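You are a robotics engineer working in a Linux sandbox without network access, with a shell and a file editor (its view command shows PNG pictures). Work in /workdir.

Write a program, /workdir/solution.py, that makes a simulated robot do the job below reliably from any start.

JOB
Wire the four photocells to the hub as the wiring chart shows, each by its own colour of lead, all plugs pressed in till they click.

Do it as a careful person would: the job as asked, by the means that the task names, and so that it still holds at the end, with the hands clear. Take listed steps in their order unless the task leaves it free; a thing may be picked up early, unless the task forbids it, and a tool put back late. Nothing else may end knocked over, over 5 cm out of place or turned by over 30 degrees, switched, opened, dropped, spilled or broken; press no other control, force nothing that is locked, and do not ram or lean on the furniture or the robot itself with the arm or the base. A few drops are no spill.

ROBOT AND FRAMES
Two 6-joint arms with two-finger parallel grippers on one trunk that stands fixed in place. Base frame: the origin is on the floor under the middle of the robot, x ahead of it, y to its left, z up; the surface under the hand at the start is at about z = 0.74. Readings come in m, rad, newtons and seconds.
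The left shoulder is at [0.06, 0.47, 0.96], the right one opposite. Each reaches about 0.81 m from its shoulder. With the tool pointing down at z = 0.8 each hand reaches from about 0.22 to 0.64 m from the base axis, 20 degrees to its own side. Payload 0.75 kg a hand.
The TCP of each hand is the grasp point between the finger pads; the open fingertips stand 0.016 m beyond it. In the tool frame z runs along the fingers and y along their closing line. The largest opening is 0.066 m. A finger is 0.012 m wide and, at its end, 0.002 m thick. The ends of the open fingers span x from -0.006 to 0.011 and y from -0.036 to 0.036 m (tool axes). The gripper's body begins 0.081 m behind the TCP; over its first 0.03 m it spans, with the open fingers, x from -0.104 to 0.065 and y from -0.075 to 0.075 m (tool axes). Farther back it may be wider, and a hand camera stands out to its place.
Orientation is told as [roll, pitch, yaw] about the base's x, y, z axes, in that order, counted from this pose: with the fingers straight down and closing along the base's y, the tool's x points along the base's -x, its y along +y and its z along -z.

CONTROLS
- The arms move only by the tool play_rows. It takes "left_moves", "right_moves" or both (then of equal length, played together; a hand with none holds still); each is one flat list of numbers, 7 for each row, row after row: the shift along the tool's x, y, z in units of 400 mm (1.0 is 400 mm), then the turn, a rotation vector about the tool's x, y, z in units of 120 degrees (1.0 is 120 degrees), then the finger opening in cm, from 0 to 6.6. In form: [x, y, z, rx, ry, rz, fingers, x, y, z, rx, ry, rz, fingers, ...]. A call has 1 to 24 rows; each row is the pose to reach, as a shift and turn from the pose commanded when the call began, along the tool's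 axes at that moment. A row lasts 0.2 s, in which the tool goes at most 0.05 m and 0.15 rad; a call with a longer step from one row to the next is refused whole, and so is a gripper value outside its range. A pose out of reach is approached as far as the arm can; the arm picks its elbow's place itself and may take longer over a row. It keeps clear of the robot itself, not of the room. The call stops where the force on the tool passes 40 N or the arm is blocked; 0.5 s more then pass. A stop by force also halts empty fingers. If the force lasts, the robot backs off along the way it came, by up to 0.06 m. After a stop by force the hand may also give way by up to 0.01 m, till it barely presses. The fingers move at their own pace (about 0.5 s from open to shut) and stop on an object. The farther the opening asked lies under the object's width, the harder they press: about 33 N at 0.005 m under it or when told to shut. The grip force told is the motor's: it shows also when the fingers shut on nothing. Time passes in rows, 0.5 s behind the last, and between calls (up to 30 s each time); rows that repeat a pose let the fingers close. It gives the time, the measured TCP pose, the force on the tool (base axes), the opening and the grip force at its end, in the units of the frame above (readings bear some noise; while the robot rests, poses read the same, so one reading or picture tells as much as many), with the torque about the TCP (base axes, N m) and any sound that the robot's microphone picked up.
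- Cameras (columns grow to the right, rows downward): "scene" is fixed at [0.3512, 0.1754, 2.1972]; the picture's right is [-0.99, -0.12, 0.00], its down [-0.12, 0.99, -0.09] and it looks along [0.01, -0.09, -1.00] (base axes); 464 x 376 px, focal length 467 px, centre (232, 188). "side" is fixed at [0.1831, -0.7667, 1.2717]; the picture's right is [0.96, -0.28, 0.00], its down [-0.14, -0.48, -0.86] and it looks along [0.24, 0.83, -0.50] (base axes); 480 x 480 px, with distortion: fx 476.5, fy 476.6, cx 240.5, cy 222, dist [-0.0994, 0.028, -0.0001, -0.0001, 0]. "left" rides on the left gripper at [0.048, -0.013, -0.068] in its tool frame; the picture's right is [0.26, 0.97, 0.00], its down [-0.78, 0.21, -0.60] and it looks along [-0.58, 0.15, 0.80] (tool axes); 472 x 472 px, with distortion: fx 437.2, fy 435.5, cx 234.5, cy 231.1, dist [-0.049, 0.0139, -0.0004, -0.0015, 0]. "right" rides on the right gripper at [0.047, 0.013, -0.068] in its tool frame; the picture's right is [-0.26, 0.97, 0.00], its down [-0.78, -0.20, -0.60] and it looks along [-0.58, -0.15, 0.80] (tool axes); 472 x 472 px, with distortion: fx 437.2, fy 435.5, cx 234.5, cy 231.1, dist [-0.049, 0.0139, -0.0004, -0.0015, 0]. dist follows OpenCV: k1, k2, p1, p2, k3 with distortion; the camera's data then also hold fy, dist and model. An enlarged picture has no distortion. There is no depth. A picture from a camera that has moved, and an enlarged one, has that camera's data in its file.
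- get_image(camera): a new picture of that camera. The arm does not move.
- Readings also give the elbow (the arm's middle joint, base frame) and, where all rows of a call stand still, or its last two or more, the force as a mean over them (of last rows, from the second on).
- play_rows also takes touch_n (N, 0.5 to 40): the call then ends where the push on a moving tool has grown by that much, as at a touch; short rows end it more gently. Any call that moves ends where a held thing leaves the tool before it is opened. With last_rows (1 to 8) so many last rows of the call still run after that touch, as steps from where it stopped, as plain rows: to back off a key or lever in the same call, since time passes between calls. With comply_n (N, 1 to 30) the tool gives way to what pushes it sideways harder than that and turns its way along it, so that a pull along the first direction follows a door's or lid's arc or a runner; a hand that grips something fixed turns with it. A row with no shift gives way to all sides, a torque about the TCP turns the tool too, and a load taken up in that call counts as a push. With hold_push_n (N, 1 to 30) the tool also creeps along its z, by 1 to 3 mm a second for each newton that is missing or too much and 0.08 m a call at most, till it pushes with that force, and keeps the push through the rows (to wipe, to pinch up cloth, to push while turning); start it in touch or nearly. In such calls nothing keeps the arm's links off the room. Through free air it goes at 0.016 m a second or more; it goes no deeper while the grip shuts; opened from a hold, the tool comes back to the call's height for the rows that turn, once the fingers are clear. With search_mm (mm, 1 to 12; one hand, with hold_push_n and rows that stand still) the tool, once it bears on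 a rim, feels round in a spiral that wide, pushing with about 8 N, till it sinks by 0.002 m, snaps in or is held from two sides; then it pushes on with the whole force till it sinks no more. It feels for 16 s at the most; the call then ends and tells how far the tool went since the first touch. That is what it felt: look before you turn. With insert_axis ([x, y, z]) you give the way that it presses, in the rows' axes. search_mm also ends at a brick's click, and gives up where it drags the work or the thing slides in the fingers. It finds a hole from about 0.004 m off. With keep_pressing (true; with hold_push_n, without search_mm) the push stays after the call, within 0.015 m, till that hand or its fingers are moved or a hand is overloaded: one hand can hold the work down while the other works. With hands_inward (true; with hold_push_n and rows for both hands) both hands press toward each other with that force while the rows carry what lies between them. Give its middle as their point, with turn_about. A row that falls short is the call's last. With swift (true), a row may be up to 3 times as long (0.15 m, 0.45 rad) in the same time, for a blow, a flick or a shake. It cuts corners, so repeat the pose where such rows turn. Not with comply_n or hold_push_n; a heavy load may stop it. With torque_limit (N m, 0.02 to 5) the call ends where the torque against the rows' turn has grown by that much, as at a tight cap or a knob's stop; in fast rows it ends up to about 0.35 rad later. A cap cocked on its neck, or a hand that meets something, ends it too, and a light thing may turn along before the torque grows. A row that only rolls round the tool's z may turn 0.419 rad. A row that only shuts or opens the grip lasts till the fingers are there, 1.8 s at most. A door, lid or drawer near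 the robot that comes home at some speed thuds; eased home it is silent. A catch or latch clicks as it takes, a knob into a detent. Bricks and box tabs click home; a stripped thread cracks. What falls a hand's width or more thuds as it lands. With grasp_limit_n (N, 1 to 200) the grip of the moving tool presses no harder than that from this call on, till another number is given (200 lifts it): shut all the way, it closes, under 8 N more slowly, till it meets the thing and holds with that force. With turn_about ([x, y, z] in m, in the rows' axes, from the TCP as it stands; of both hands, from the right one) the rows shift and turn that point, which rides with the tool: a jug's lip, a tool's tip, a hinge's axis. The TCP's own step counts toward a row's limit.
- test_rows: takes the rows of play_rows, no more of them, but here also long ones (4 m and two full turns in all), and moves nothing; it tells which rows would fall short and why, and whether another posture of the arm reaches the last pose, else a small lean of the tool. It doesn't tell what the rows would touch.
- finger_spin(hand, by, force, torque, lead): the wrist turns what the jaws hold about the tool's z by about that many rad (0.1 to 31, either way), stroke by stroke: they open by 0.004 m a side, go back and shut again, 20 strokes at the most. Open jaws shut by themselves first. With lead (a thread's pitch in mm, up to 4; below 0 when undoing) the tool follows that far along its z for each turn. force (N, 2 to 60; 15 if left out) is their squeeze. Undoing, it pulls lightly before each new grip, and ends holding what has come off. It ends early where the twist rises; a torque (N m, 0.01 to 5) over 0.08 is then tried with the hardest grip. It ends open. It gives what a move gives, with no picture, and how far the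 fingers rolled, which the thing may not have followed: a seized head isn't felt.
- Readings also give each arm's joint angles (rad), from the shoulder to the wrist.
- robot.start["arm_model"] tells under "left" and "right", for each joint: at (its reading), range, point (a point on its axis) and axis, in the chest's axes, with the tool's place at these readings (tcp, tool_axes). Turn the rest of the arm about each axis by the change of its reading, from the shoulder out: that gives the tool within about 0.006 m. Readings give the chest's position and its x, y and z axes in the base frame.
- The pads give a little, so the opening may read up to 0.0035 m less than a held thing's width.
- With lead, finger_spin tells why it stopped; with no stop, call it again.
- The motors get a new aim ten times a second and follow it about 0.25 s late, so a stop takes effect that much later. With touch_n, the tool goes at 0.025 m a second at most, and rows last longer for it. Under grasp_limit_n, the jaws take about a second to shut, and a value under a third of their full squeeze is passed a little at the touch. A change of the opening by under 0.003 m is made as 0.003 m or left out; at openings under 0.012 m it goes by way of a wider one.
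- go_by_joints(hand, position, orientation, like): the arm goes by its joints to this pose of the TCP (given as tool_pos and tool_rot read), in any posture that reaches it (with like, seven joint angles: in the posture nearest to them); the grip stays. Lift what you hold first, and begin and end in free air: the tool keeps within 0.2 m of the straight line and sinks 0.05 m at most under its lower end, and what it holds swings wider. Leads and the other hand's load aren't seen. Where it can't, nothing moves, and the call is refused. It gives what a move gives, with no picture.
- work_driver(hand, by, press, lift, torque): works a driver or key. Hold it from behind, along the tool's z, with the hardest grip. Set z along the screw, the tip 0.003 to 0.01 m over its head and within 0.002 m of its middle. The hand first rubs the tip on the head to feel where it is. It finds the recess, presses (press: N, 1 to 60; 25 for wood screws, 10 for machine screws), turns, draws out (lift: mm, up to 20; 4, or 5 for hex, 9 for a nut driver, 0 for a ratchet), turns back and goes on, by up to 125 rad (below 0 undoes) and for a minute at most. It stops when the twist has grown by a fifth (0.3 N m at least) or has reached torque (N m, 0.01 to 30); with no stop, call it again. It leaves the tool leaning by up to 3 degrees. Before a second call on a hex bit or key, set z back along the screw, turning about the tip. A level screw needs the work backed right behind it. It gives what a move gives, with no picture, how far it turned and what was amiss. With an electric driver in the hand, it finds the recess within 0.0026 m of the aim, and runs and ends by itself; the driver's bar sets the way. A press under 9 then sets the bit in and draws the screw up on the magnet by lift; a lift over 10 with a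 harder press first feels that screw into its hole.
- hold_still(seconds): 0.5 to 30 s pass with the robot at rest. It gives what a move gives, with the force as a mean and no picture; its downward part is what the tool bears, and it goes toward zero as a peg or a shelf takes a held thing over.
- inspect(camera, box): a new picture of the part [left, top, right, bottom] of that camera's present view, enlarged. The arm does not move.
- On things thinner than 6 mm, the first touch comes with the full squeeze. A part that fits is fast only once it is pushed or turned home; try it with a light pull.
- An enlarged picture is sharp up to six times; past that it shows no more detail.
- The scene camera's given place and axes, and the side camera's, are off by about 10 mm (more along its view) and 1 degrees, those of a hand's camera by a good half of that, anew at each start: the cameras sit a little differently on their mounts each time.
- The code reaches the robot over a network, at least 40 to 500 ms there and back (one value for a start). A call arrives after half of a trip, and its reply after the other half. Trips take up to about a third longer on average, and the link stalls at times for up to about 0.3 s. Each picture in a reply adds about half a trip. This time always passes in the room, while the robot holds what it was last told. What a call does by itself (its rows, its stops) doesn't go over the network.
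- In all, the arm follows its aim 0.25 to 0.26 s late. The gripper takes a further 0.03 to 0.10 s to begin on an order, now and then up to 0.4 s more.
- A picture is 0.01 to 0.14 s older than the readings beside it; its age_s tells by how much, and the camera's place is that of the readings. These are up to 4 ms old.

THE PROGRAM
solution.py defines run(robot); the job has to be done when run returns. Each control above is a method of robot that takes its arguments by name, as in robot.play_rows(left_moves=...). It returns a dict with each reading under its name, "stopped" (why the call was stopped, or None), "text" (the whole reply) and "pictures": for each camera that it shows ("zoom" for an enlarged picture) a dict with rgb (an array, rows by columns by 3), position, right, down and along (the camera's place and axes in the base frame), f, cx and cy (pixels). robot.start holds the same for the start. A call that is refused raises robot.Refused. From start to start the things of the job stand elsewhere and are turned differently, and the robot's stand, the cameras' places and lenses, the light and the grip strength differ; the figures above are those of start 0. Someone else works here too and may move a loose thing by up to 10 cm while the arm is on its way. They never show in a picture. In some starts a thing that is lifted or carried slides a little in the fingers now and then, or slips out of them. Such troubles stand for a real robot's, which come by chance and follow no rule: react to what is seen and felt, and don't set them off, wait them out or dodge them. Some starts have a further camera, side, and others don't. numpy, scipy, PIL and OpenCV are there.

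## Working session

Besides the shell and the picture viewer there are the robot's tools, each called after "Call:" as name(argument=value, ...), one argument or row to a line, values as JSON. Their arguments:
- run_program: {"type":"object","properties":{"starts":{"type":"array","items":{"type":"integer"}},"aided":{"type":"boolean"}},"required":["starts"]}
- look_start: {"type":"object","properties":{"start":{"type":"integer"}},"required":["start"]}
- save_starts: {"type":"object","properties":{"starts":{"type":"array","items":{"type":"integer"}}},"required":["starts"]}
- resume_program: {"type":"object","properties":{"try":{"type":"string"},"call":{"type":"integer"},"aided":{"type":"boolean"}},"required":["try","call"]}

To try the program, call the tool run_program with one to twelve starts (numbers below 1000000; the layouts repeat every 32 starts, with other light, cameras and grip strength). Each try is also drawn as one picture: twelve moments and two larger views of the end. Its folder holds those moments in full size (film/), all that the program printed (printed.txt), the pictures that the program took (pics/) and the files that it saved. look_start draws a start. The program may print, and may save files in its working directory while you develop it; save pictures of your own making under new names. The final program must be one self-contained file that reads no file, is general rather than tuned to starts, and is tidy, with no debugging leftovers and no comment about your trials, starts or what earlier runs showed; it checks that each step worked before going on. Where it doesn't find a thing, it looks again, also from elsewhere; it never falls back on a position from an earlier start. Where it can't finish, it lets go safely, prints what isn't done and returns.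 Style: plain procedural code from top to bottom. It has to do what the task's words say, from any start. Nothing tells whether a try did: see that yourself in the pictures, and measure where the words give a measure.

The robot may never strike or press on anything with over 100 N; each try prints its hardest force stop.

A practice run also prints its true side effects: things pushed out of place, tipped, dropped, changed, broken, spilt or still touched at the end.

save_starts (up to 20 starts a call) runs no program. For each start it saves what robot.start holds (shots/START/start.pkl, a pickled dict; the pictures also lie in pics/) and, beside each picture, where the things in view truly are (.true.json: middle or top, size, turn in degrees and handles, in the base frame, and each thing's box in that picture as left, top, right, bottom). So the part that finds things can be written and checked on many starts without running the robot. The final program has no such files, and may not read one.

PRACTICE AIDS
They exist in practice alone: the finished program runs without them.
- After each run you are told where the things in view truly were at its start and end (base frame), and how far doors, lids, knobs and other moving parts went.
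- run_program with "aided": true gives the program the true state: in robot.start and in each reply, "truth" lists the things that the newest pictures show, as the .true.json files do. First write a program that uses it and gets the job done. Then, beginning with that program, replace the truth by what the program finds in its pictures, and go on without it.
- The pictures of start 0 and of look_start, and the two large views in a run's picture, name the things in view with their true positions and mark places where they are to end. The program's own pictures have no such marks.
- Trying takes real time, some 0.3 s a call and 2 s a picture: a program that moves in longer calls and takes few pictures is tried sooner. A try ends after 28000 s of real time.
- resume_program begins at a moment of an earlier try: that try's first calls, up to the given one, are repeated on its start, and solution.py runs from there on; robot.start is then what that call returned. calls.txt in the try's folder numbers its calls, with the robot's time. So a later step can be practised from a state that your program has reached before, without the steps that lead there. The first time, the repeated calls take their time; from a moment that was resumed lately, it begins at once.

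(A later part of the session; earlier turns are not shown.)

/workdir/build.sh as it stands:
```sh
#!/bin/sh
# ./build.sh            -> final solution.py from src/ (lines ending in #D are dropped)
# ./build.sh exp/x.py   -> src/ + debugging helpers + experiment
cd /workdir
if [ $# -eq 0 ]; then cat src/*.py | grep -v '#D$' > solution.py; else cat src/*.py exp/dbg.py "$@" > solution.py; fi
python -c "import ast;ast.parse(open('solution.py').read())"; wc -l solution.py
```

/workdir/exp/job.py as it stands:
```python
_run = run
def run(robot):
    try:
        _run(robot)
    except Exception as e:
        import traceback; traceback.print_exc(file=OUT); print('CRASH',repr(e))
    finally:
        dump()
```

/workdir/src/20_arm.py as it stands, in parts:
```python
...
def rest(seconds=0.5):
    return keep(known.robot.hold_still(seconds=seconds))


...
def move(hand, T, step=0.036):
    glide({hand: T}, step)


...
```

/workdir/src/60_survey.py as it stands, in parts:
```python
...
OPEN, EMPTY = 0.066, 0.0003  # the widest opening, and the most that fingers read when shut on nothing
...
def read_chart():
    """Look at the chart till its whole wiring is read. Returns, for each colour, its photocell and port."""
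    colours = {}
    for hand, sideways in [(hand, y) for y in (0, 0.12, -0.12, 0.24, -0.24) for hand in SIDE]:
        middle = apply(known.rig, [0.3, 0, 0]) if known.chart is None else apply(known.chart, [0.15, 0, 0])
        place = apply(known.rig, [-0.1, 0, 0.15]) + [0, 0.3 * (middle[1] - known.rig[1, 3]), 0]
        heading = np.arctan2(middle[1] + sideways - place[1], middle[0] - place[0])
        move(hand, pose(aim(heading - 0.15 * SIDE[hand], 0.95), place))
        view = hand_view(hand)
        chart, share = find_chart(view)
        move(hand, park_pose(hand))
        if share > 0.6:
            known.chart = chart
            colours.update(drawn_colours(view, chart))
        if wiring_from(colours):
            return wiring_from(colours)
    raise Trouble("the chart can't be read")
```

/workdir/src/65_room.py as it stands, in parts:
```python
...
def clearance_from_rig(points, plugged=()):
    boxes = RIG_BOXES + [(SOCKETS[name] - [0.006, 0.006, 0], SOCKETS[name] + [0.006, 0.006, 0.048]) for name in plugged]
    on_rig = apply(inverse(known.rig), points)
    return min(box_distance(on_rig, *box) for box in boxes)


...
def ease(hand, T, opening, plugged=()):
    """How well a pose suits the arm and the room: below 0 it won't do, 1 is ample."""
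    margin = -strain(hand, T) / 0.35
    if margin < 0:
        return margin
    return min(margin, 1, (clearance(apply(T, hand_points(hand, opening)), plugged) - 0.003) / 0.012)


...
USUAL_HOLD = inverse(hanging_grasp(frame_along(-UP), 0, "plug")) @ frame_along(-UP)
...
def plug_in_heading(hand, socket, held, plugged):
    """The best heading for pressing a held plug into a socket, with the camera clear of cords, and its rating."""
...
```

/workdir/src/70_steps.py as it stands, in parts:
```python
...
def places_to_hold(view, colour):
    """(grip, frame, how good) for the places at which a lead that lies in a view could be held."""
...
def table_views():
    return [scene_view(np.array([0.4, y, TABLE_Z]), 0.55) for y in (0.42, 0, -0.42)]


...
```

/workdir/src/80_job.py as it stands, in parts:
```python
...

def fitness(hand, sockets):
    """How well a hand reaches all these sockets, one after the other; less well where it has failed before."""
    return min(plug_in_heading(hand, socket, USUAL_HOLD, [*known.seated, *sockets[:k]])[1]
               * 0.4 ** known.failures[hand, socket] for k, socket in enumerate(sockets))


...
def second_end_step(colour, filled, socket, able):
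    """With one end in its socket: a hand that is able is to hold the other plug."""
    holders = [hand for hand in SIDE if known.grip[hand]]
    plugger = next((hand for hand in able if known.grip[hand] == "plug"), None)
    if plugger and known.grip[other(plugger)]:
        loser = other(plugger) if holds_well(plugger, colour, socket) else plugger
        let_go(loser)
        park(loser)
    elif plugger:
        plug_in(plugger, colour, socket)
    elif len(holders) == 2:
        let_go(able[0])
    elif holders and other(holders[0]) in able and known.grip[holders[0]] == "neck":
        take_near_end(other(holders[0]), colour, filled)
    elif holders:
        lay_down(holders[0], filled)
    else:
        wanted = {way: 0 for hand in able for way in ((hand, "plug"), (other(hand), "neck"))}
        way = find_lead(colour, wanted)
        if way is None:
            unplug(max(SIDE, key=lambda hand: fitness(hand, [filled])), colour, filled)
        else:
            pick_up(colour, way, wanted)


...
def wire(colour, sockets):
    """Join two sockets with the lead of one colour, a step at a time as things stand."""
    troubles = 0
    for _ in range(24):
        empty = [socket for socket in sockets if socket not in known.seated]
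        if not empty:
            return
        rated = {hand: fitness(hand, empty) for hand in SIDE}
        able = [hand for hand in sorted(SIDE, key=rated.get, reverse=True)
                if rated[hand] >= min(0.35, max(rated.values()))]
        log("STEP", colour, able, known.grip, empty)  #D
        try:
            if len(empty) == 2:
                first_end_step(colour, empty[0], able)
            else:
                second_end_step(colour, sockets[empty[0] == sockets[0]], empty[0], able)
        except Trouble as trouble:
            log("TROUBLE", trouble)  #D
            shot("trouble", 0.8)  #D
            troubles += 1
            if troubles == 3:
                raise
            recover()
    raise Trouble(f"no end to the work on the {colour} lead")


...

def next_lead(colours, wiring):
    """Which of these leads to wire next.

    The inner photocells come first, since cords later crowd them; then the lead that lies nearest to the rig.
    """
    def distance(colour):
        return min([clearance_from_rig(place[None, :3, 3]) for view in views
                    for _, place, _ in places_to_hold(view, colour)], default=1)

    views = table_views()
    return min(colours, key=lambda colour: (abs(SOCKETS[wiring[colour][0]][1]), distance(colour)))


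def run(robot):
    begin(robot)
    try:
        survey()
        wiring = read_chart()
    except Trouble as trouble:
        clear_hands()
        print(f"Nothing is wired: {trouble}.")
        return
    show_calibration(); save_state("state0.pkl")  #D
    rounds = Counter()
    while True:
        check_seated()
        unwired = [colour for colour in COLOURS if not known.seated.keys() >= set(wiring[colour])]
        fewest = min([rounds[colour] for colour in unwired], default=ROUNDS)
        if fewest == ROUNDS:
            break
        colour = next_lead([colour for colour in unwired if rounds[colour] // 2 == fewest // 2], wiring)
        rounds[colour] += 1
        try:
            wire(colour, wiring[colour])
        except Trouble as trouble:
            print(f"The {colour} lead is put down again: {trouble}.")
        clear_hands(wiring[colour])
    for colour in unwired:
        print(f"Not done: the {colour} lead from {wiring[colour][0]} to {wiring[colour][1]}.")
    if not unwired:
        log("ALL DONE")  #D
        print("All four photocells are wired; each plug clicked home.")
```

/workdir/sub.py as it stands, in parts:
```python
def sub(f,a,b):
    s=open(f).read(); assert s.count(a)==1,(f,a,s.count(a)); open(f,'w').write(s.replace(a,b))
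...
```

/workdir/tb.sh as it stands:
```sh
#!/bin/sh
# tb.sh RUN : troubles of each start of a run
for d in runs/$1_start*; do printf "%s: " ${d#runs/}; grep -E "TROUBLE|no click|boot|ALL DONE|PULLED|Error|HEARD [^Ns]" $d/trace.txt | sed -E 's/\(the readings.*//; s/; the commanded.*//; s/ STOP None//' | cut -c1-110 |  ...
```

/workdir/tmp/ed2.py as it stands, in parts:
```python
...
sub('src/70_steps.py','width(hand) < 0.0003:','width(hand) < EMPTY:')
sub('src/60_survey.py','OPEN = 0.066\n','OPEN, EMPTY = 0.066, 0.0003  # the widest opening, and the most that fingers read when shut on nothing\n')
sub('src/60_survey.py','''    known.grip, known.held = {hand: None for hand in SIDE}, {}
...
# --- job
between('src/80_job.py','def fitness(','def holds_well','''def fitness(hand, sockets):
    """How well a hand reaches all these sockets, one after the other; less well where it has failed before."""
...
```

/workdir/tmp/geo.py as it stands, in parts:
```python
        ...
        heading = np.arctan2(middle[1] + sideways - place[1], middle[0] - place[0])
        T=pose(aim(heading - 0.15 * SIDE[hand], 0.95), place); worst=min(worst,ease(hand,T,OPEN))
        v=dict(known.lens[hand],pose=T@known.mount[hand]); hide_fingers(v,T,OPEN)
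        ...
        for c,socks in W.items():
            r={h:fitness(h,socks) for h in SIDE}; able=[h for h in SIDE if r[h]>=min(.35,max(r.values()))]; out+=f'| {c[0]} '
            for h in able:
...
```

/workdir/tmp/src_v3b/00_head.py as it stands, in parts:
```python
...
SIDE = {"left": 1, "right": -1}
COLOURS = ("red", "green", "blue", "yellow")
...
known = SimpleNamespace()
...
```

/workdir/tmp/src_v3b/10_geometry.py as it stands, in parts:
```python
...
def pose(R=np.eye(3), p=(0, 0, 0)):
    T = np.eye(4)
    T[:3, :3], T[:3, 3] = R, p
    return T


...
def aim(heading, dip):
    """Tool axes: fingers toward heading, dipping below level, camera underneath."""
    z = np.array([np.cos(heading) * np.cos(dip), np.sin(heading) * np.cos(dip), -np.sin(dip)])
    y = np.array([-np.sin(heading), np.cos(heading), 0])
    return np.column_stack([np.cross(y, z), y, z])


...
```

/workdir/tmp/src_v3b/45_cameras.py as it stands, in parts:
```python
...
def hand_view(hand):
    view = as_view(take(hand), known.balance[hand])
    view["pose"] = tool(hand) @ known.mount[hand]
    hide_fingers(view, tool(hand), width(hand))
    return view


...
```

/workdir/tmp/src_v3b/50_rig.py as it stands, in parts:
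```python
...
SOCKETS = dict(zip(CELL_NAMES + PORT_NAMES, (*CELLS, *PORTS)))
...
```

```bash
cd /workdir && cat sub.py && cat > tmp/ed3.py <<'E'
from sub import sub, between
sub('src/80_job.py','''def fitness(hand, sockets):
    """How well a hand reaches all these sockets, one after the other; less well where it has failed before."""
    return min(plug_in_heading(hand, socket, USUAL_HOLD, [*known.seated, *sockets[:k]])[1]
''','''def fitness(hand, sockets, plugged):
    """How well a hand reaches all these sockets, one after the other; less well where it has failed before."""
    return min(plug_in_heading(hand, socket, USUAL_HOLD, [*plugged, *sockets[:k]])[1]
''')
sub('src/80_job.py','fitness(hand, [filled])), colour','fitness(hand, [filled], known.seated.keys() - {filled})), colour')
sub('src/80_job.py','fitness(hand, empty) for','fitness(hand, empty, known.seated) for')
s=open('src/80_job.py').read()
a=s.index('def next_lead'); b=s.index('def run(robot)')
s=s[:a]+'''def outlook(colour, wiring, plugged):
    """How well the hands reach the sockets of this lead and then, in their best order, those of the rest."""
    empty = [socket for socket in wiring[colour] if socket not in plugged]
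    rating, plugged = max(fitness(hand, empty, plugged) for hand in SIDE), {*plugged, *empty}
    later = [outlook(name, wiring, plugged) for name in COLOURS if not plugged >= set(wiring[name])]
    return min(0.6, rating) + max(later, default=0)


def next_lead(colours, wiring):
    """Which of these leads to wire next.

    What counts most is to leave room for the others. After that the inner photocells come first, since cords
    later crowd them, and then the lead that lies nearest to the rig.
    """
    def merit(colour):
        distance = min([clearance_from_rig(place[None, :3, 3]) for view in views
                        for _, place, _ in places_to_hold(view, colour)], default=0.3)
        return outlook(colour, wiring, known.seated) - 0.6 * abs(SOCKETS[wiring[colour][0]][1]) - 0.1 * distance

    views = table_views()
    return max(colours, key=merit)


'''+s[b:]
open('src/80_job.py','w').write(s)
sub('src/60_survey.py','''        move(hand, pose(aim(heading - 0.15 * SIDE[hand], 0.95), place))
        view = hand_view(hand)
''','''        T = pose(aim(heading - 0.15 * SIDE[hand], 0.95), place)
        if ease(hand, T, OPEN) < 0:
            continue
        move(hand, T)
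        view = hand_view(hand)
''')
E
PYTHONPATH=. python tmp/ed3.py && cat dev.py && sed -i 's/worst=min(worst,ease(hand,T,OPEN))/\n        if ease(hand,T,OPEN)<0: continue/; s/fitness(h,socks)/fitness(h,socks,known.seated)/' tmp/geo.py && python tmp/geo.py | cut -c1-40 | awk '{print $1,$(NF-4),$(NF-3),$(NF-2),$(NF-1),$NF}' | tr '\n' ';'
```

```text
def sub(f,a,b):
    s=open(f).read(); assert s.count(a)==1,(f,a,s.count(a)); open(f,'w').write(s.replace(a,b))
def between(f,a,b,new):
    s=open(f).read(); i=s.index(a); j=s.index(b,i) if b else len(s); open(f,'w').write(s[:i]+new+s[j:])
import glob,pickle,json,time
for f in sorted(glob.glob('/workdir/src/*.py')): exec(compile(open(f).read(),f,'exec'))
from mont import mont
np.set_printoptions(precision=4,suppress=True,linewidth=220)
def rtool(h,r): return pose(Rotation.from_euler('xyz',r[h+'_tool_rot']).as_matrix()@FINGERS_DOWN,r[h+'_tool_pos'])
def draw(view,T,outline,im=None,k=1,col=(255,0,255)):
    if im is None: im=cv2.resize(np.clip(view['rgb'],0,255).astype('u1'),None,fx=k,fy=k,interpolation=cv2.INTER_CUBIC)
    px,n=edge_pixels(view,T,outline[0],outline[1])
    for p,d in zip((px+.5)*k-.5,n):
        if np.abs(p).max()<5000:
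            cv2.line(im,tuple(np.round(p*16).astype(int)),tuple(np.round((p+3*d)*16).astype(int)),(0,255,255),1,cv2.LINE_AA,4)
            cv2.circle(im,tuple(np.round(p*16).astype(int)),14,col,-1,cv2.LINE_AA,4)
    return im
def logs(run):
    L=pickle.load(open(f'/workdir/runs/{run}/log.pkl','rb'))
    for e in L:
        if e['pic']['rgb'].ndim<3: e['pic']['rgb']=cv2.imdecode(e['pic']['rgb'],1)
    return L
def state(run): vars(known).update(pickle.load(open(f'/workdir/runs/{run}/state.pkl','rb')))
def log(*a): print(*a)
TAG=['']
import os
if os.path.exists('/workdir/tmp/a.png'): os.remove('/workdir/tmp/a.png')
0 2 ease 1.00 | g;1 2 ease 1.00 | g;2 1 ease 1.00 | g;3 2 ease 1.00 | g;4 views 2 ease 1.00 |;5 views 2 ease 1.00 |;6 0.03] views 2 ease 1.00;7 views 2 ease 1.00 |;8 -0.02] views 1 ease 1.00;9 0.03] views 2 ease 1.00;10 views 2 ease 1.00 |;11 0.03] views 2 ease 1.00;12 views 1 ease 1.00 |;13 0.03] views 2 ease 1.00;14 0.08] views 2 ease 1.00;15 0.13] views 2 ease 1.00;16 2 ease 1.00 | g;17 3 ease 1.00 | g;18 -0.02] views 2 ease 1.00;19 1 ease 1.00 | g;20 0.03] views 2 ease 1.00;21 views 2 ease 1.00 |;22 -0.02] views 2 ease 1.00;23 -0.07] views 2 ease 1.00;24 0.08] views 2 ease 1.00;25 -0.07] views 2 ease 1.00;26 0.08] views 1 ease 1.00;27 -0.07] views 2 ease 1.00;28 -0.02] views 2 ease 1.00;29 0.13] views 2 ease 1.00;30 0.08] views 2 ease 1.00;31 -0.02] views 1 ease 1.00;
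```

```bash
cd /workdir && sed -i 's/TROUBLE|no click/TROUBLE|FELT|no click/' tb.sh && ./build.sh exp/job.py && python -m pyflakes solution.py | head
```

```text
1894 solution.py
python3.13: No module named pyflakes
```

Call:
run_program(
  starts=[12,17,18,19,16,4,21,22,23,24],
)

```text
start 12: the program ran to its end; ended at 1139 s after 617 calls; force stops 0; side effects: none; picture: runs/036_start12/film.png
truly, at the start (base frame, m): yellow lead middle [0.414, -0.465, 0.743]; yellow plug middle [0.301, -0.405, 0.746], turned -107.0 degrees; yellow plug middle [0.287, -0.451, 0.746], turned -107.0 degrees; green lead middle [0.4, 0.259, 0.743]; green plug middle [0.277, 0.222, 0.746], turned -63.0 degrees; green plug middle [0.299, 0.18, 0.746], turned -63.0 degrees; blue lead middle [0.44, 0.421, 0.743]; blue plug middle [0.317, 0.387, 0.746], turned -63.0 degrees; blue plug middle [0.338, 0.344, 0.746], turned -63.0 degrees; red lead middle [0.396, -0.264, 0.743]; red plug middle [0.269, -0.26, 0.746], turned -81.0 degrees; red plug middle [0.276, -0.307, 0.746], turned -81.0 degrees; wiring chart middle [0.653, -0.105, 0.873], turned -98.0 degrees
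truly, at the end (base frame, m): yellow lead middle [0.454, -0.085, 0.884]; yellow plug middle [0.462, 0.041, 0.837], turned -166.0 degrees; yellow plug middle [0.35, -0.127, 0.801], turned -138.0 degrees; green lead middle [0.37, -0.059, 0.839]; green plug middle [0.35, 0.025, 0.802], turned -138.0 degrees; green plug middle [0.462, -0.033, 0.837], turned -88.0 degrees; blue lead middle [0.426, -0.195, 0.852]; blue plug middle [0.35, -0.165, 0.802], turned -51.0 degrees; blue plug middle [0.462, -0.107, 0.838], turned -67.0 degrees; red lead middle [0.443, -0.083, 0.843]; red plug middle [0.35, -0.051, 0.802], turned 77.0 degrees; red plug middle [0.462, -0.181, 0.837], turned -30.0 degrees; short belt module middle [0.275, -0.87, 0.747], turned -91.0 degrees; long belt module middle [0.185, -0.885, 0.747], turned -88.0 degrees; long belt module middle [0.365, -0.885, 0.747], turned -91.0 degrees
All four photocells are wired; each plug clicked home.

start 17: the program ran to its end; ended at 1049 s after 573 calls; force stops 0; side effects: none; picture: runs/036_start17/film.png
truly, at the start (base frame, m): yellow lead middle [0.426, -0.234, 0.743]; yellow plug middle [0.3, -0.256, 0.746], turned -69.0 degrees; yellow plug middle [0.318, -0.301, 0.746], turned -69.0 degrees; green lead middle [0.538, 0.487, 0.743]; green plug middle [0.423, 0.43, 0.746], turned -53.0 degrees; green plug middle [0.452, 0.392, 0.746], turned -53.0 degrees; blue lead middle [0.404, 0.568, 0.743]; blue plug middle [0.286, 0.519, 0.746], turned -56.0 degrees; blue plug middle [0.312, 0.479, 0.746], turned -56.0 degrees; red lead middle [0.409, -0.113, 0.743]; red plug middle [0.282, -0.108, 0.746], turned -81.0 degrees; red plug middle [0.289, -0.156, 0.746], turned -81.0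 degrees; wiring chart middle [0.677, 0.266, 0.873], turned -80.0 degrees
truly, at the end (base frame, m): yellow lead middle [0.402, 0.159, 0.822]; yellow plug middle [0.399, 0.073, 0.802], turned -152.0 degrees; yellow plug middle [0.511, 0.241, 0.837], turned 76.0 degrees; green lead middle [0.49, 0.176, 0.831]; green plug middle [0.512, 0.167, 0.838], turned -99.0 degrees; green plug middle [0.4, 0.225, 0.801], turned 26.0 degrees; blue lead middle [0.418, 0.106, 0.859]; blue plug middle [0.401, 0.035, 0.802], turned 164.0 degrees; blue plug middle [0.511, 0.093, 0.837], turned -71.0 degrees; red lead middle [0.455, 0.118, 0.818]; red plug middle [0.512, 0.02, 0.837], turned -102.0 degrees; red plug middle [0.4, 0.149, 0.802], turned -46.0 degrees; short belt module middle [0.325, -0.67, 0.747], turned -91.0 degrees; long belt module middle [0.235, -0.685, 0.747], turned -88.0 degrees; long belt module middle [0.415, -0.685, 0.747], turned -91.0 degrees; short belt module middle [0.235, -0.785, 0.747], turned -88.0 degrees
All four photocells are wired; each plug clicked home.

start 18: the program ran to its end; ended at 904 s after 555 calls; force stops 0; side effects: none; picture: runs/036_start18/film.png
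truly, at the start (base frame, m): yellow lead middle [0.374, -0.47, 0.743]; yellow plug middle [0.276, -0.387, 0.746], turned -119.0 degrees; yellow plug middle [0.253, -0.429, 0.746], turned -119.0 degrees; green lead middle [0.462, 0.18, 0.743]; green plug middle [0.358, 0.248, 0.746], turned -120.0 degrees; green plug middle [0.334, 0.207, 0.746], turned -120.0 degrees; blue lead middle [0.386, 0.287, 0.743]; blue plug middle [0.262, 0.318, 0.746], turned -93.0 degrees; blue plug middle [0.259, 0.27, 0.746], turned -93.0 degrees; red lead middle [0.389, -0.295, 0.743]; red plug middle [0.263, -0.273, 0.746], turned -89.0 degrees; red plug middle [0.264, -0.321, 0.746], turned -89.0 degrees; wiring chart middle [0.646, -0.093, 0.873], turned -86.0 degrees
truly, at the end (base frame, m): yellow lead middle [0.352, 0.007, 0.84]; yellow plug middle [0.35, -0.077, 0.801], turned 172.0 degrees; yellow plug middle [0.461, 0.091, 0.838], turned 63.0 degrees; green lead middle [0.365, 0.008, 0.83]; green plug middle [0.35, 0.075, 0.802], turned 133.0 degrees; green plug middle [0.462, 0.017, 0.837], turned -32.0 degrees; blue lead middle [0.402, -0.139, 0.827]; blue plug middle [0.462, -0.057, 0.838], turned 61.0 degrees; blue plug middle [0.35, -0.116, 0.802], turned 108.0 degrees; red lead middle [0.458, -0.028, 0.861]; red plug middle [0.462, -0.131, 0.837], turned -21.0 degrees; red plug middle [0.35, -0.001, 0.801], turned 59.0 degrees; short belt module middle [0.275, -0.82, 0.747], turned -91.0 degrees; long belt module middle [0.185, -0.835, 0.747], turned -88.0 degrees; long belt module middle [0.365, -0.835, 0.747], turned -91.0 degrees; long belt module middle [0.275, -0.935, 0.747], turned -93.0 degrees
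All four photocells are wired; each plug clicked home.

start 19: the program ran to its end; ended at 2482 s after 1351 calls; force stops 3, the hardest at 42 N; side effects: none; picture: runs/036_start19/film.png
truly, at the start (base frame, m): yellow lead middle [0.317, -0.3, 0.744]; yellow plug middle [0.19, -0.304, 0.746], turned -83.0 degrees; yellow plug middle [0.199, -0.346, 0.746], turned -78.0 degrees; green lead middle [0.306, 0.278, 0.743]; green plug middle [0.214, 0.247, 0.746], turned -95.0 degrees; green plug middle [0.21, 0.199, 0.746], turned -95.0 degrees; blue lead middle [0.35, 0.531, 0.743]; blue plug middle [0.222, 0.526, 0.746], turned -77.0 degrees; blue plug middle [0.232, 0.48, 0.746], turned -77.0 degrees; red lead middle [0.392, -0.254, 0.744]; red plug middle [0.298, -0.166, 0.746], turned -122.0 degrees; red plug middle [0.275, -0.208, 0.746], turned -121.0 degrees; wiring chart middle [0.597, 0.048, 0.873], turned -87.0 degrees
truly, at the end (base frame, m): yellow lead middle [0.409, 0.069, 0.887]; yellow plug middle [0.412, 0.191, 0.837], turned -129.0 degrees; yellow plug middle [0.3, 0.023, 0.803], turned -82.0 degrees; green lead middle [0.322, -0.005, 0.839]; green plug middle [0.246, -0.076, 0.747], turned -162.0 degrees; green plug middle [0.411, 0.116, 0.838], turned -120.0 degrees; blue lead middle [0.345, -0.053, 0.833]; blue plug middle [0.3, -0.015, 0.802], turned -136.0 degrees; blue plug middle [0.412, 0.043, 0.837], turned -111.0 degrees; red lead middle [0.314, -0.006, 0.847]; red plug middle [0.412, -0.031, 0.838], turned 79.0 degrees; red plug middle [0.3, 0.099, 0.802], turned -81.0 degrees; short belt module middle [0.225, -0.72, 0.747], turned -91.0 degrees; long belt module middle [0.315, -0.735, 0.747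], turned -91.0 degrees; long belt module middle [0.135, -0.735, 0.747], turned -88.0 degrees; long belt module middle [0.225, -0.835, 0.747], turned -93.0 degrees
The green lead is put down again: the green plug hangs out of reach.
The green lead is put down again: the green lead is no longer where it was.
The blue lead is put down again: the blue plug does not show between the fingers.
The blue lead is put down again: a cord holds the left hand back.
The green lead is put down again: the right hand misses the hanging green lead.
The green lead is put down again: stopped in row 4 (right hand): the force on the tool passed its limit at 40 N (the readings are from after the stop) (hand on the other arm); the commanded pose is now the measured one.
Not done: the green lead from WIDE to port 1.

start 16: the program ran to its end; ended at 855 s after 616 calls; force stops 0; side effects: none; picture: runs/036_start16/film.png
truly, at the start (base frame, m): yellow lead middle [0.424, -0.258, 0.743]; yellow plug middle [0.296, -0.244, 0.746], turned -82.0 degrees; yellow plug middle [0.303, -0.291, 0.746], turned -82.0 degrees; green lead middle [0.59, 0.295, 0.743]; green plug middle [0.473, 0.346, 0.746], turned -103.0 degrees; green plug middle [0.462, 0.3, 0.746], turned -103.0 degrees; blue lead middle [0.591, 0.432, 0.743]; blue plug middle [0.47, 0.474, 0.746], turned -98.0 degrees; blue plug middle [0.463, 0.427, 0.746], turned -98.0 degrees; red lead middle [0.585, -0.179, 0.743]; red plug middle [0.465, -0.167, 0.746], turned -94.0 degrees; red plug middle [0.461, -0.215, 0.746], turned -94.0 degrees
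truly, at the end (base frame, m): yellow lead middle [0.448, 0.12, 0.847]; yellow plug middle [0.45, 0.023, 0.801], turned 158.0 degrees; yellow plug middle [0.561, 0.191, 0.838], turned 54.0 degrees; green lead middle [0.532, 0.103, 0.847]; green plug middle [0.562, 0.117, 0.837], turned -93.0 degrees; green plug middle [0.45, 0.175, 0.801], turned 8.0 degrees; blue lead middle [0.492, 0.042, 0.855]; blue plug middle [0.451, -0.016, 0.802], turned 131.0 degrees; blue plug middle [0.562, 0.043, 0.837], turned -100.0 degrees; red lead middle [0.515, 0.04, 0.813]; red plug middle [0.45, 0.099, 0.802], turned 150.0 degrees; red plug middle [0.562, -0.031, 0.838], turned -14.0 degrees; long belt module middle [0.285, -0.735, 0.747], turned -88.0 degrees; short belt module middle [0.375, -0.72, 0.747], turned -91.0 degrees; long belt module middle [0.465, -0.735, 0.747], turned -91.0 degrees; short belt module middle [0.285, -0.835, 0.747], turned -88.0 degrees
The red lead is put down again: a cord holds the right hand back.
All four photocells are wired; each plug clicked home.

start 4: the program ran to its end; ended at 928 s after 554 calls; force stops 0; side effects: none; picture: runs/036_start4/film.png
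truly, at the start (base frame, m): yellow lead middle [0.336, -0.387, 0.743]; yellow plug middle [0.213, -0.423, 0.746], turned -63.0 degrees; yellow plug middle [0.235, -0.466, 0.746], turned -63.0 degrees; green lead middle [0.354, 0.246, 0.743]; green plug middle [0.229, 0.271, 0.746], turned -90.0 degrees; green plug middle [0.228, 0.223, 0.746], turned -90.0 degrees; blue lead middle [0.45, 0.432, 0.743]; blue plug middle [0.328, 0.396, 0.746], turned -63.0 degrees; blue plug middle [0.35, 0.354, 0.746], turned -63.0 degrees; red lead middle [0.406, -0.221, 0.743]; red plug middle [0.278, -0.212, 0.746], turned -83.0 degrees; red plug middle [0.284, -0.26, 0.746], turned -83.0 degrees; wiring chart middle [0.575, 0.061, 0.873], turned -90.0 degrees
truly, at the end (base frame, m): yellow lead middle [0.393, -0.039, 0.845]; yellow plug middle [0.412, 0.091, 0.838], turned -161.0 degrees; yellow plug middle [0.3, -0.077, 0.802], turned 160.0 degrees; green lead middle [0.318, 0.0, 0.821]; green plug middle [0.412, 0.017, 0.837], turned 65.0 degrees; green plug middle [0.3, 0.076, 0.801], turned 87.0 degrees; blue lead middle [0.361, -0.022, 0.83]; blue plug middle [0.3, -0.115, 0.801], turned -12.0 degrees; blue plug middle [0.412, -0.057, 0.839], turned -67.0 degrees; red lead middle [0.357, -0.008, 0.861]; red plug middle [0.412, -0.131, 0.837], turned -120.0 degrees; red plug middle [0.3, -0.001, 0.801], turned -70.0 degrees; short belt module middle [0.225, -0.82, 0.747], turned -91.0 degrees; long belt module middle [0.315, -0.835, 0.747], turned -91.0 degrees; long belt module middle [0.135, -0.835, 0.747], turned -88.0 degrees; short belt module middle [0.315, -0.935, 0.747], turned -93.0 degrees
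All four photocells are wired; each plug clicked home.

start 21: the program ran to its end; ended at 919 s after 620 calls; force stops 0; side effects: none; picture: runs/036_start21/film.png
truly, at the start (base frame, m): yellow lead middle [0.5, -0.327, 0.743]; yellow plug middle [0.375, -0.356, 0.746], turned -66.0 degrees; yellow plug middle [0.395, -0.4, 0.746], turned -66.0 degrees; green lead middle [0.54, 0.263, 0.743]; green plug middle [0.413, 0.247, 0.746], turned -72.0 degrees; green plug middle [0.428, 0.201, 0.746], turned -72.0 degrees; blue lead middle [0.472, 0.363, 0.743]; blue plug middle [0.344, 0.367, 0.746], turned -81.0 degrees; blue plug middle [0.352, 0.32, 0.746], turned -81.0 degrees; red lead middle [0.424, -0.296, 0.743]; red plug middle [0.309, -0.292, 0.746], turned -100.0 degrees; red plug middle [0.3, -0.339, 0.746], turned -100.0 degrees
truly, at the end (base frame, m): yellow lead middle [0.398, 0.019, 0.893]; yellow plug middle [0.4, -0.076, 0.802], turned 59.0 degrees; yellow plug middle [0.511, 0.09, 0.839], turned 71.0 degrees; green lead middle [0.432, 0.033, 0.835]; green plug middle [0.512, 0.017, 0.837], turned 60.0 degrees; green plug middle [0.4, 0.075, 0.801], turned 97.0 degrees; blue lead middle [0.478, -0.141, 0.83]; blue plug middle [0.4, -0.116, 0.801], turned -76.0 degrees; blue plug middle [0.512, -0.057, 0.837], turned -75.0 degrees; red lead middle [0.42, -0.066, 0.827]; red plug middle [0.512, -0.131, 0.838], turned -20.0 degrees; red plug middle [0.401, -0.001, 0.802], turned 38.0 degrees; short belt module middle [0.325, -0.82, 0.747], turned -91.0 degrees; long belt module middle [0.235, -0.835, 0.747], turned -88.0 degrees; long belt module middle [0.415, -0.835, 0.747], turned -91.0 degrees; short belt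 module middle [0.235, -0.935, 0.747], turned -88.0 degrees
The yellow lead is put down again: a cord holds the left hand back.
All four photocells are wired; each plug clicked home.

start 22: the program ran to its end; ended at 1046 s after 550 calls; force stops 0; side effects: none; picture: runs/036_start22/film.png
truly, at the start (base frame, m): yellow lead middle [0.325, -0.369, 0.743]; yellow plug middle [0.2, -0.397, 0.746], turned -67.0 degrees; yellow plug middle [0.219, -0.441, 0.746], turned -67.0 degrees; green lead middle [0.38, 0.275, 0.743]; green plug middle [0.252, 0.27, 0.746], turned -77.0 degrees; green plug middle [0.263, 0.223, 0.746], turned -77.0 degrees; blue lead middle [0.42, 0.452, 0.743]; blue plug middle [0.295, 0.425, 0.746], turned -67.0 degrees; blue plug middle [0.314, 0.381, 0.746], turned -67.0 degrees; red lead middle [0.479, -0.295, 0.743]; red plug middle [0.366, -0.235, 0.746], turned -107.0 degrees; red plug middle [0.352, -0.281, 0.746], turned -107.0 degrees; wiring chart middle [0.634, -0.071, 0.873], turned -94.0 degrees
truly, at the end (base frame, m): yellow lead middle [0.453, -0.03, 0.889]; yellow plug middle [0.462, 0.091, 0.837], turned -152.0 degrees; yellow plug middle [0.35, -0.077, 0.801], turned -123.0 degrees; green lead middle [0.358, 0.01, 0.831]; green plug middle [0.462, 0.017, 0.838], turned 55.0 degrees; green plug middle [0.35, 0.075, 0.801], turned 61.0 degrees; blue lead middle [0.407, -0.135, 0.82]; blue plug middle [0.35, -0.115, 0.801], turned -107.0 degrees; blue plug middle [0.462, -0.057, 0.838], turned -98.0 degrees; red lead middle [0.366, -0.098, 0.832]; red plug middle [0.461, -0.131, 0.837], turned -71.0 degrees; red plug middle [0.35, -0.001, 0.801], turned -7.0 degrees; short belt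 module middle [0.275, -0.82, 0.747], turned -91.0 degrees; long belt module middle [0.365, -0.835, 0.747], turned -91.0 degrees; long belt module middle [0.185, -0.835, 0.747], turned -88.0 degrees; long belt module middle [0.275, -0.935, 0.747], turned -93.0 degrees
All four photocells are wired; each plug clicked home.

start 23: the program ran to its end; ended at 894 s after 553 calls; force stops 0; side effects: none; picture: runs/036_start23/film.png
truly, at the start (base frame, m): yellow lead middle [0.481, -0.371, 0.743]; yellow plug middle [0.353, -0.38, 0.746], turned -75.0 degrees; yellow plug middle [0.365, -0.426, 0.746], turned -75.0 degrees; green lead middle [0.423, 0.122, 0.743]; green plug middle [0.304, 0.167, 0.746], turned -103.0 degrees; green plug middle [0.293, 0.12, 0.746], turned -103.0 degrees; blue lead middle [0.417, 0.283, 0.743]; blue plug middle [0.29, 0.302, 0.746], turned -87.0 degrees; blue plug middle [0.292, 0.254, 0.746], turned -87.0 degrees; red lead middle [0.349, -0.273, 0.743]; red plug middle [0.242, -0.203, 0.746], turned -112.0 degrees; red plug middle [0.224, -0.248, 0.746], turned -112.0 degrees; wiring chart middle [0.635, -0.117, 0.873], turned -90.0 degrees
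truly, at the end (base frame, m): yellow lead middle [0.454, -0.084, 0.883]; yellow plug middle [0.462, 0.041, 0.837], turned -162.0 degrees; yellow plug middle [0.35, -0.127, 0.802], turned -135.0 degrees; green lead middle [0.368, -0.051, 0.836]; green plug middle [0.35, 0.025, 0.802], turned -142.0 degrees; green plug middle [0.462, -0.033, 0.838], turned -74.0 degrees; blue lead middle [0.365, -0.17, 0.831]; blue plug middle [0.462, -0.107, 0.838], turned 52.0 degrees; blue plug middle [0.35, -0.164, 0.803], turned 49.0 degrees; red lead middle [0.44, -0.105, 0.832]; red plug middle [0.35, -0.051, 0.801], turned 50.0 degrees; red plug middle [0.462, -0.181, 0.837], turned -66.0 degrees; short belt module middle [0.275, -0.87, 0.747], turned -91.0 degrees; long belt module middle [0.185, -0.885, 0.747], turned -88.0 degrees; long belt module middle [0.365, -0.885, 0.747], turned -91.0 degrees
All four photocells are wired; each plug clicked home.

start 24: the program ran to its end; ended at 2143 s after 1468 calls; force stops 5, the hardest at 48 N; side effects: none; picture: runs/036_start24/film.png
truly, at the start (base frame, m): yellow lead middle [0.598, -0.238, 0.743]; yellow plug middle [0.47, -0.241, 0.746], turned -78.0 degrees; yellow plug middle [0.48, -0.288, 0.746], turned -78.0 degrees; green lead middle [0.51, 0.34, 0.743]; green plug middle [0.383, 0.327, 0.746], turned -74.0 degrees; green plug middle [0.396, 0.281, 0.746], turned -74.0 degrees; blue lead middle [0.546, 0.514, 0.743]; blue plug middle [0.428, 0.464, 0.746], turned -56.0 degrees; blue plug middle [0.455, 0.424, 0.746], turned -56.0 degrees; red lead middle [0.453, -0.188, 0.743]; red plug middle [0.354, -0.123, 0.746], turned -127.0 degrees; red plug middle [0.324, -0.161,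 0.746], turned -127.0 degrees
truly, at the end (base frame, m): yellow lead middle [0.493, 0.082, 0.844]; yellow plug middle [0.562, 0.191, 0.837], turned -141.0 degrees; yellow plug middle [0.45, 0.022, 0.802], turned -135.0 degrees; green lead middle [0.529, 0.109, 0.817]; green plug middle [0.45, 0.175, 0.802], turned 46.0 degrees; green plug middle [0.562, 0.117, 0.837], turned -165.0 degrees; blue lead middle [0.559, 0.011, 0.833]; blue plug middle [0.562, 0.043, 0.838], turned -99.0 degrees; blue plug middle [0.45, -0.016, 0.802], turned 47.0 degrees; red lead middle [0.338, -0.307, 0.747]; red plug middle [0.339, -0.303, 0.747], turned 52.0 degrees; red plug middle [0.38, -0.375, 0.747], turned 139.0 degrees; long belt module middle [0.285, -0.735, 0.747], turned -88.0 degrees; short belt module middle [0.375, -0.72, 0.747], turned -91.0 degrees; long belt module middle [0.465, -0.735, 0.747], turned -91.0 degrees; short belt module middle [0.285, -0.835, 0.747], turned -88.0 degrees
The red lead is put down again: a cord holds the left hand back.
The red lead is put down again: stopped in row 4 (left hand): the force on the tool passed its limit at 40 N (the readings are from after the stop); the commanded pose is now the measured one.
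The yellow lead is put down again: a cord holds the left hand back.
The red lead is put down again: a cord holds the left hand back.
The red lead is put down again: the red plug hangs out of reach.
Not done: the red lead from OUTFEED to port 3.
```

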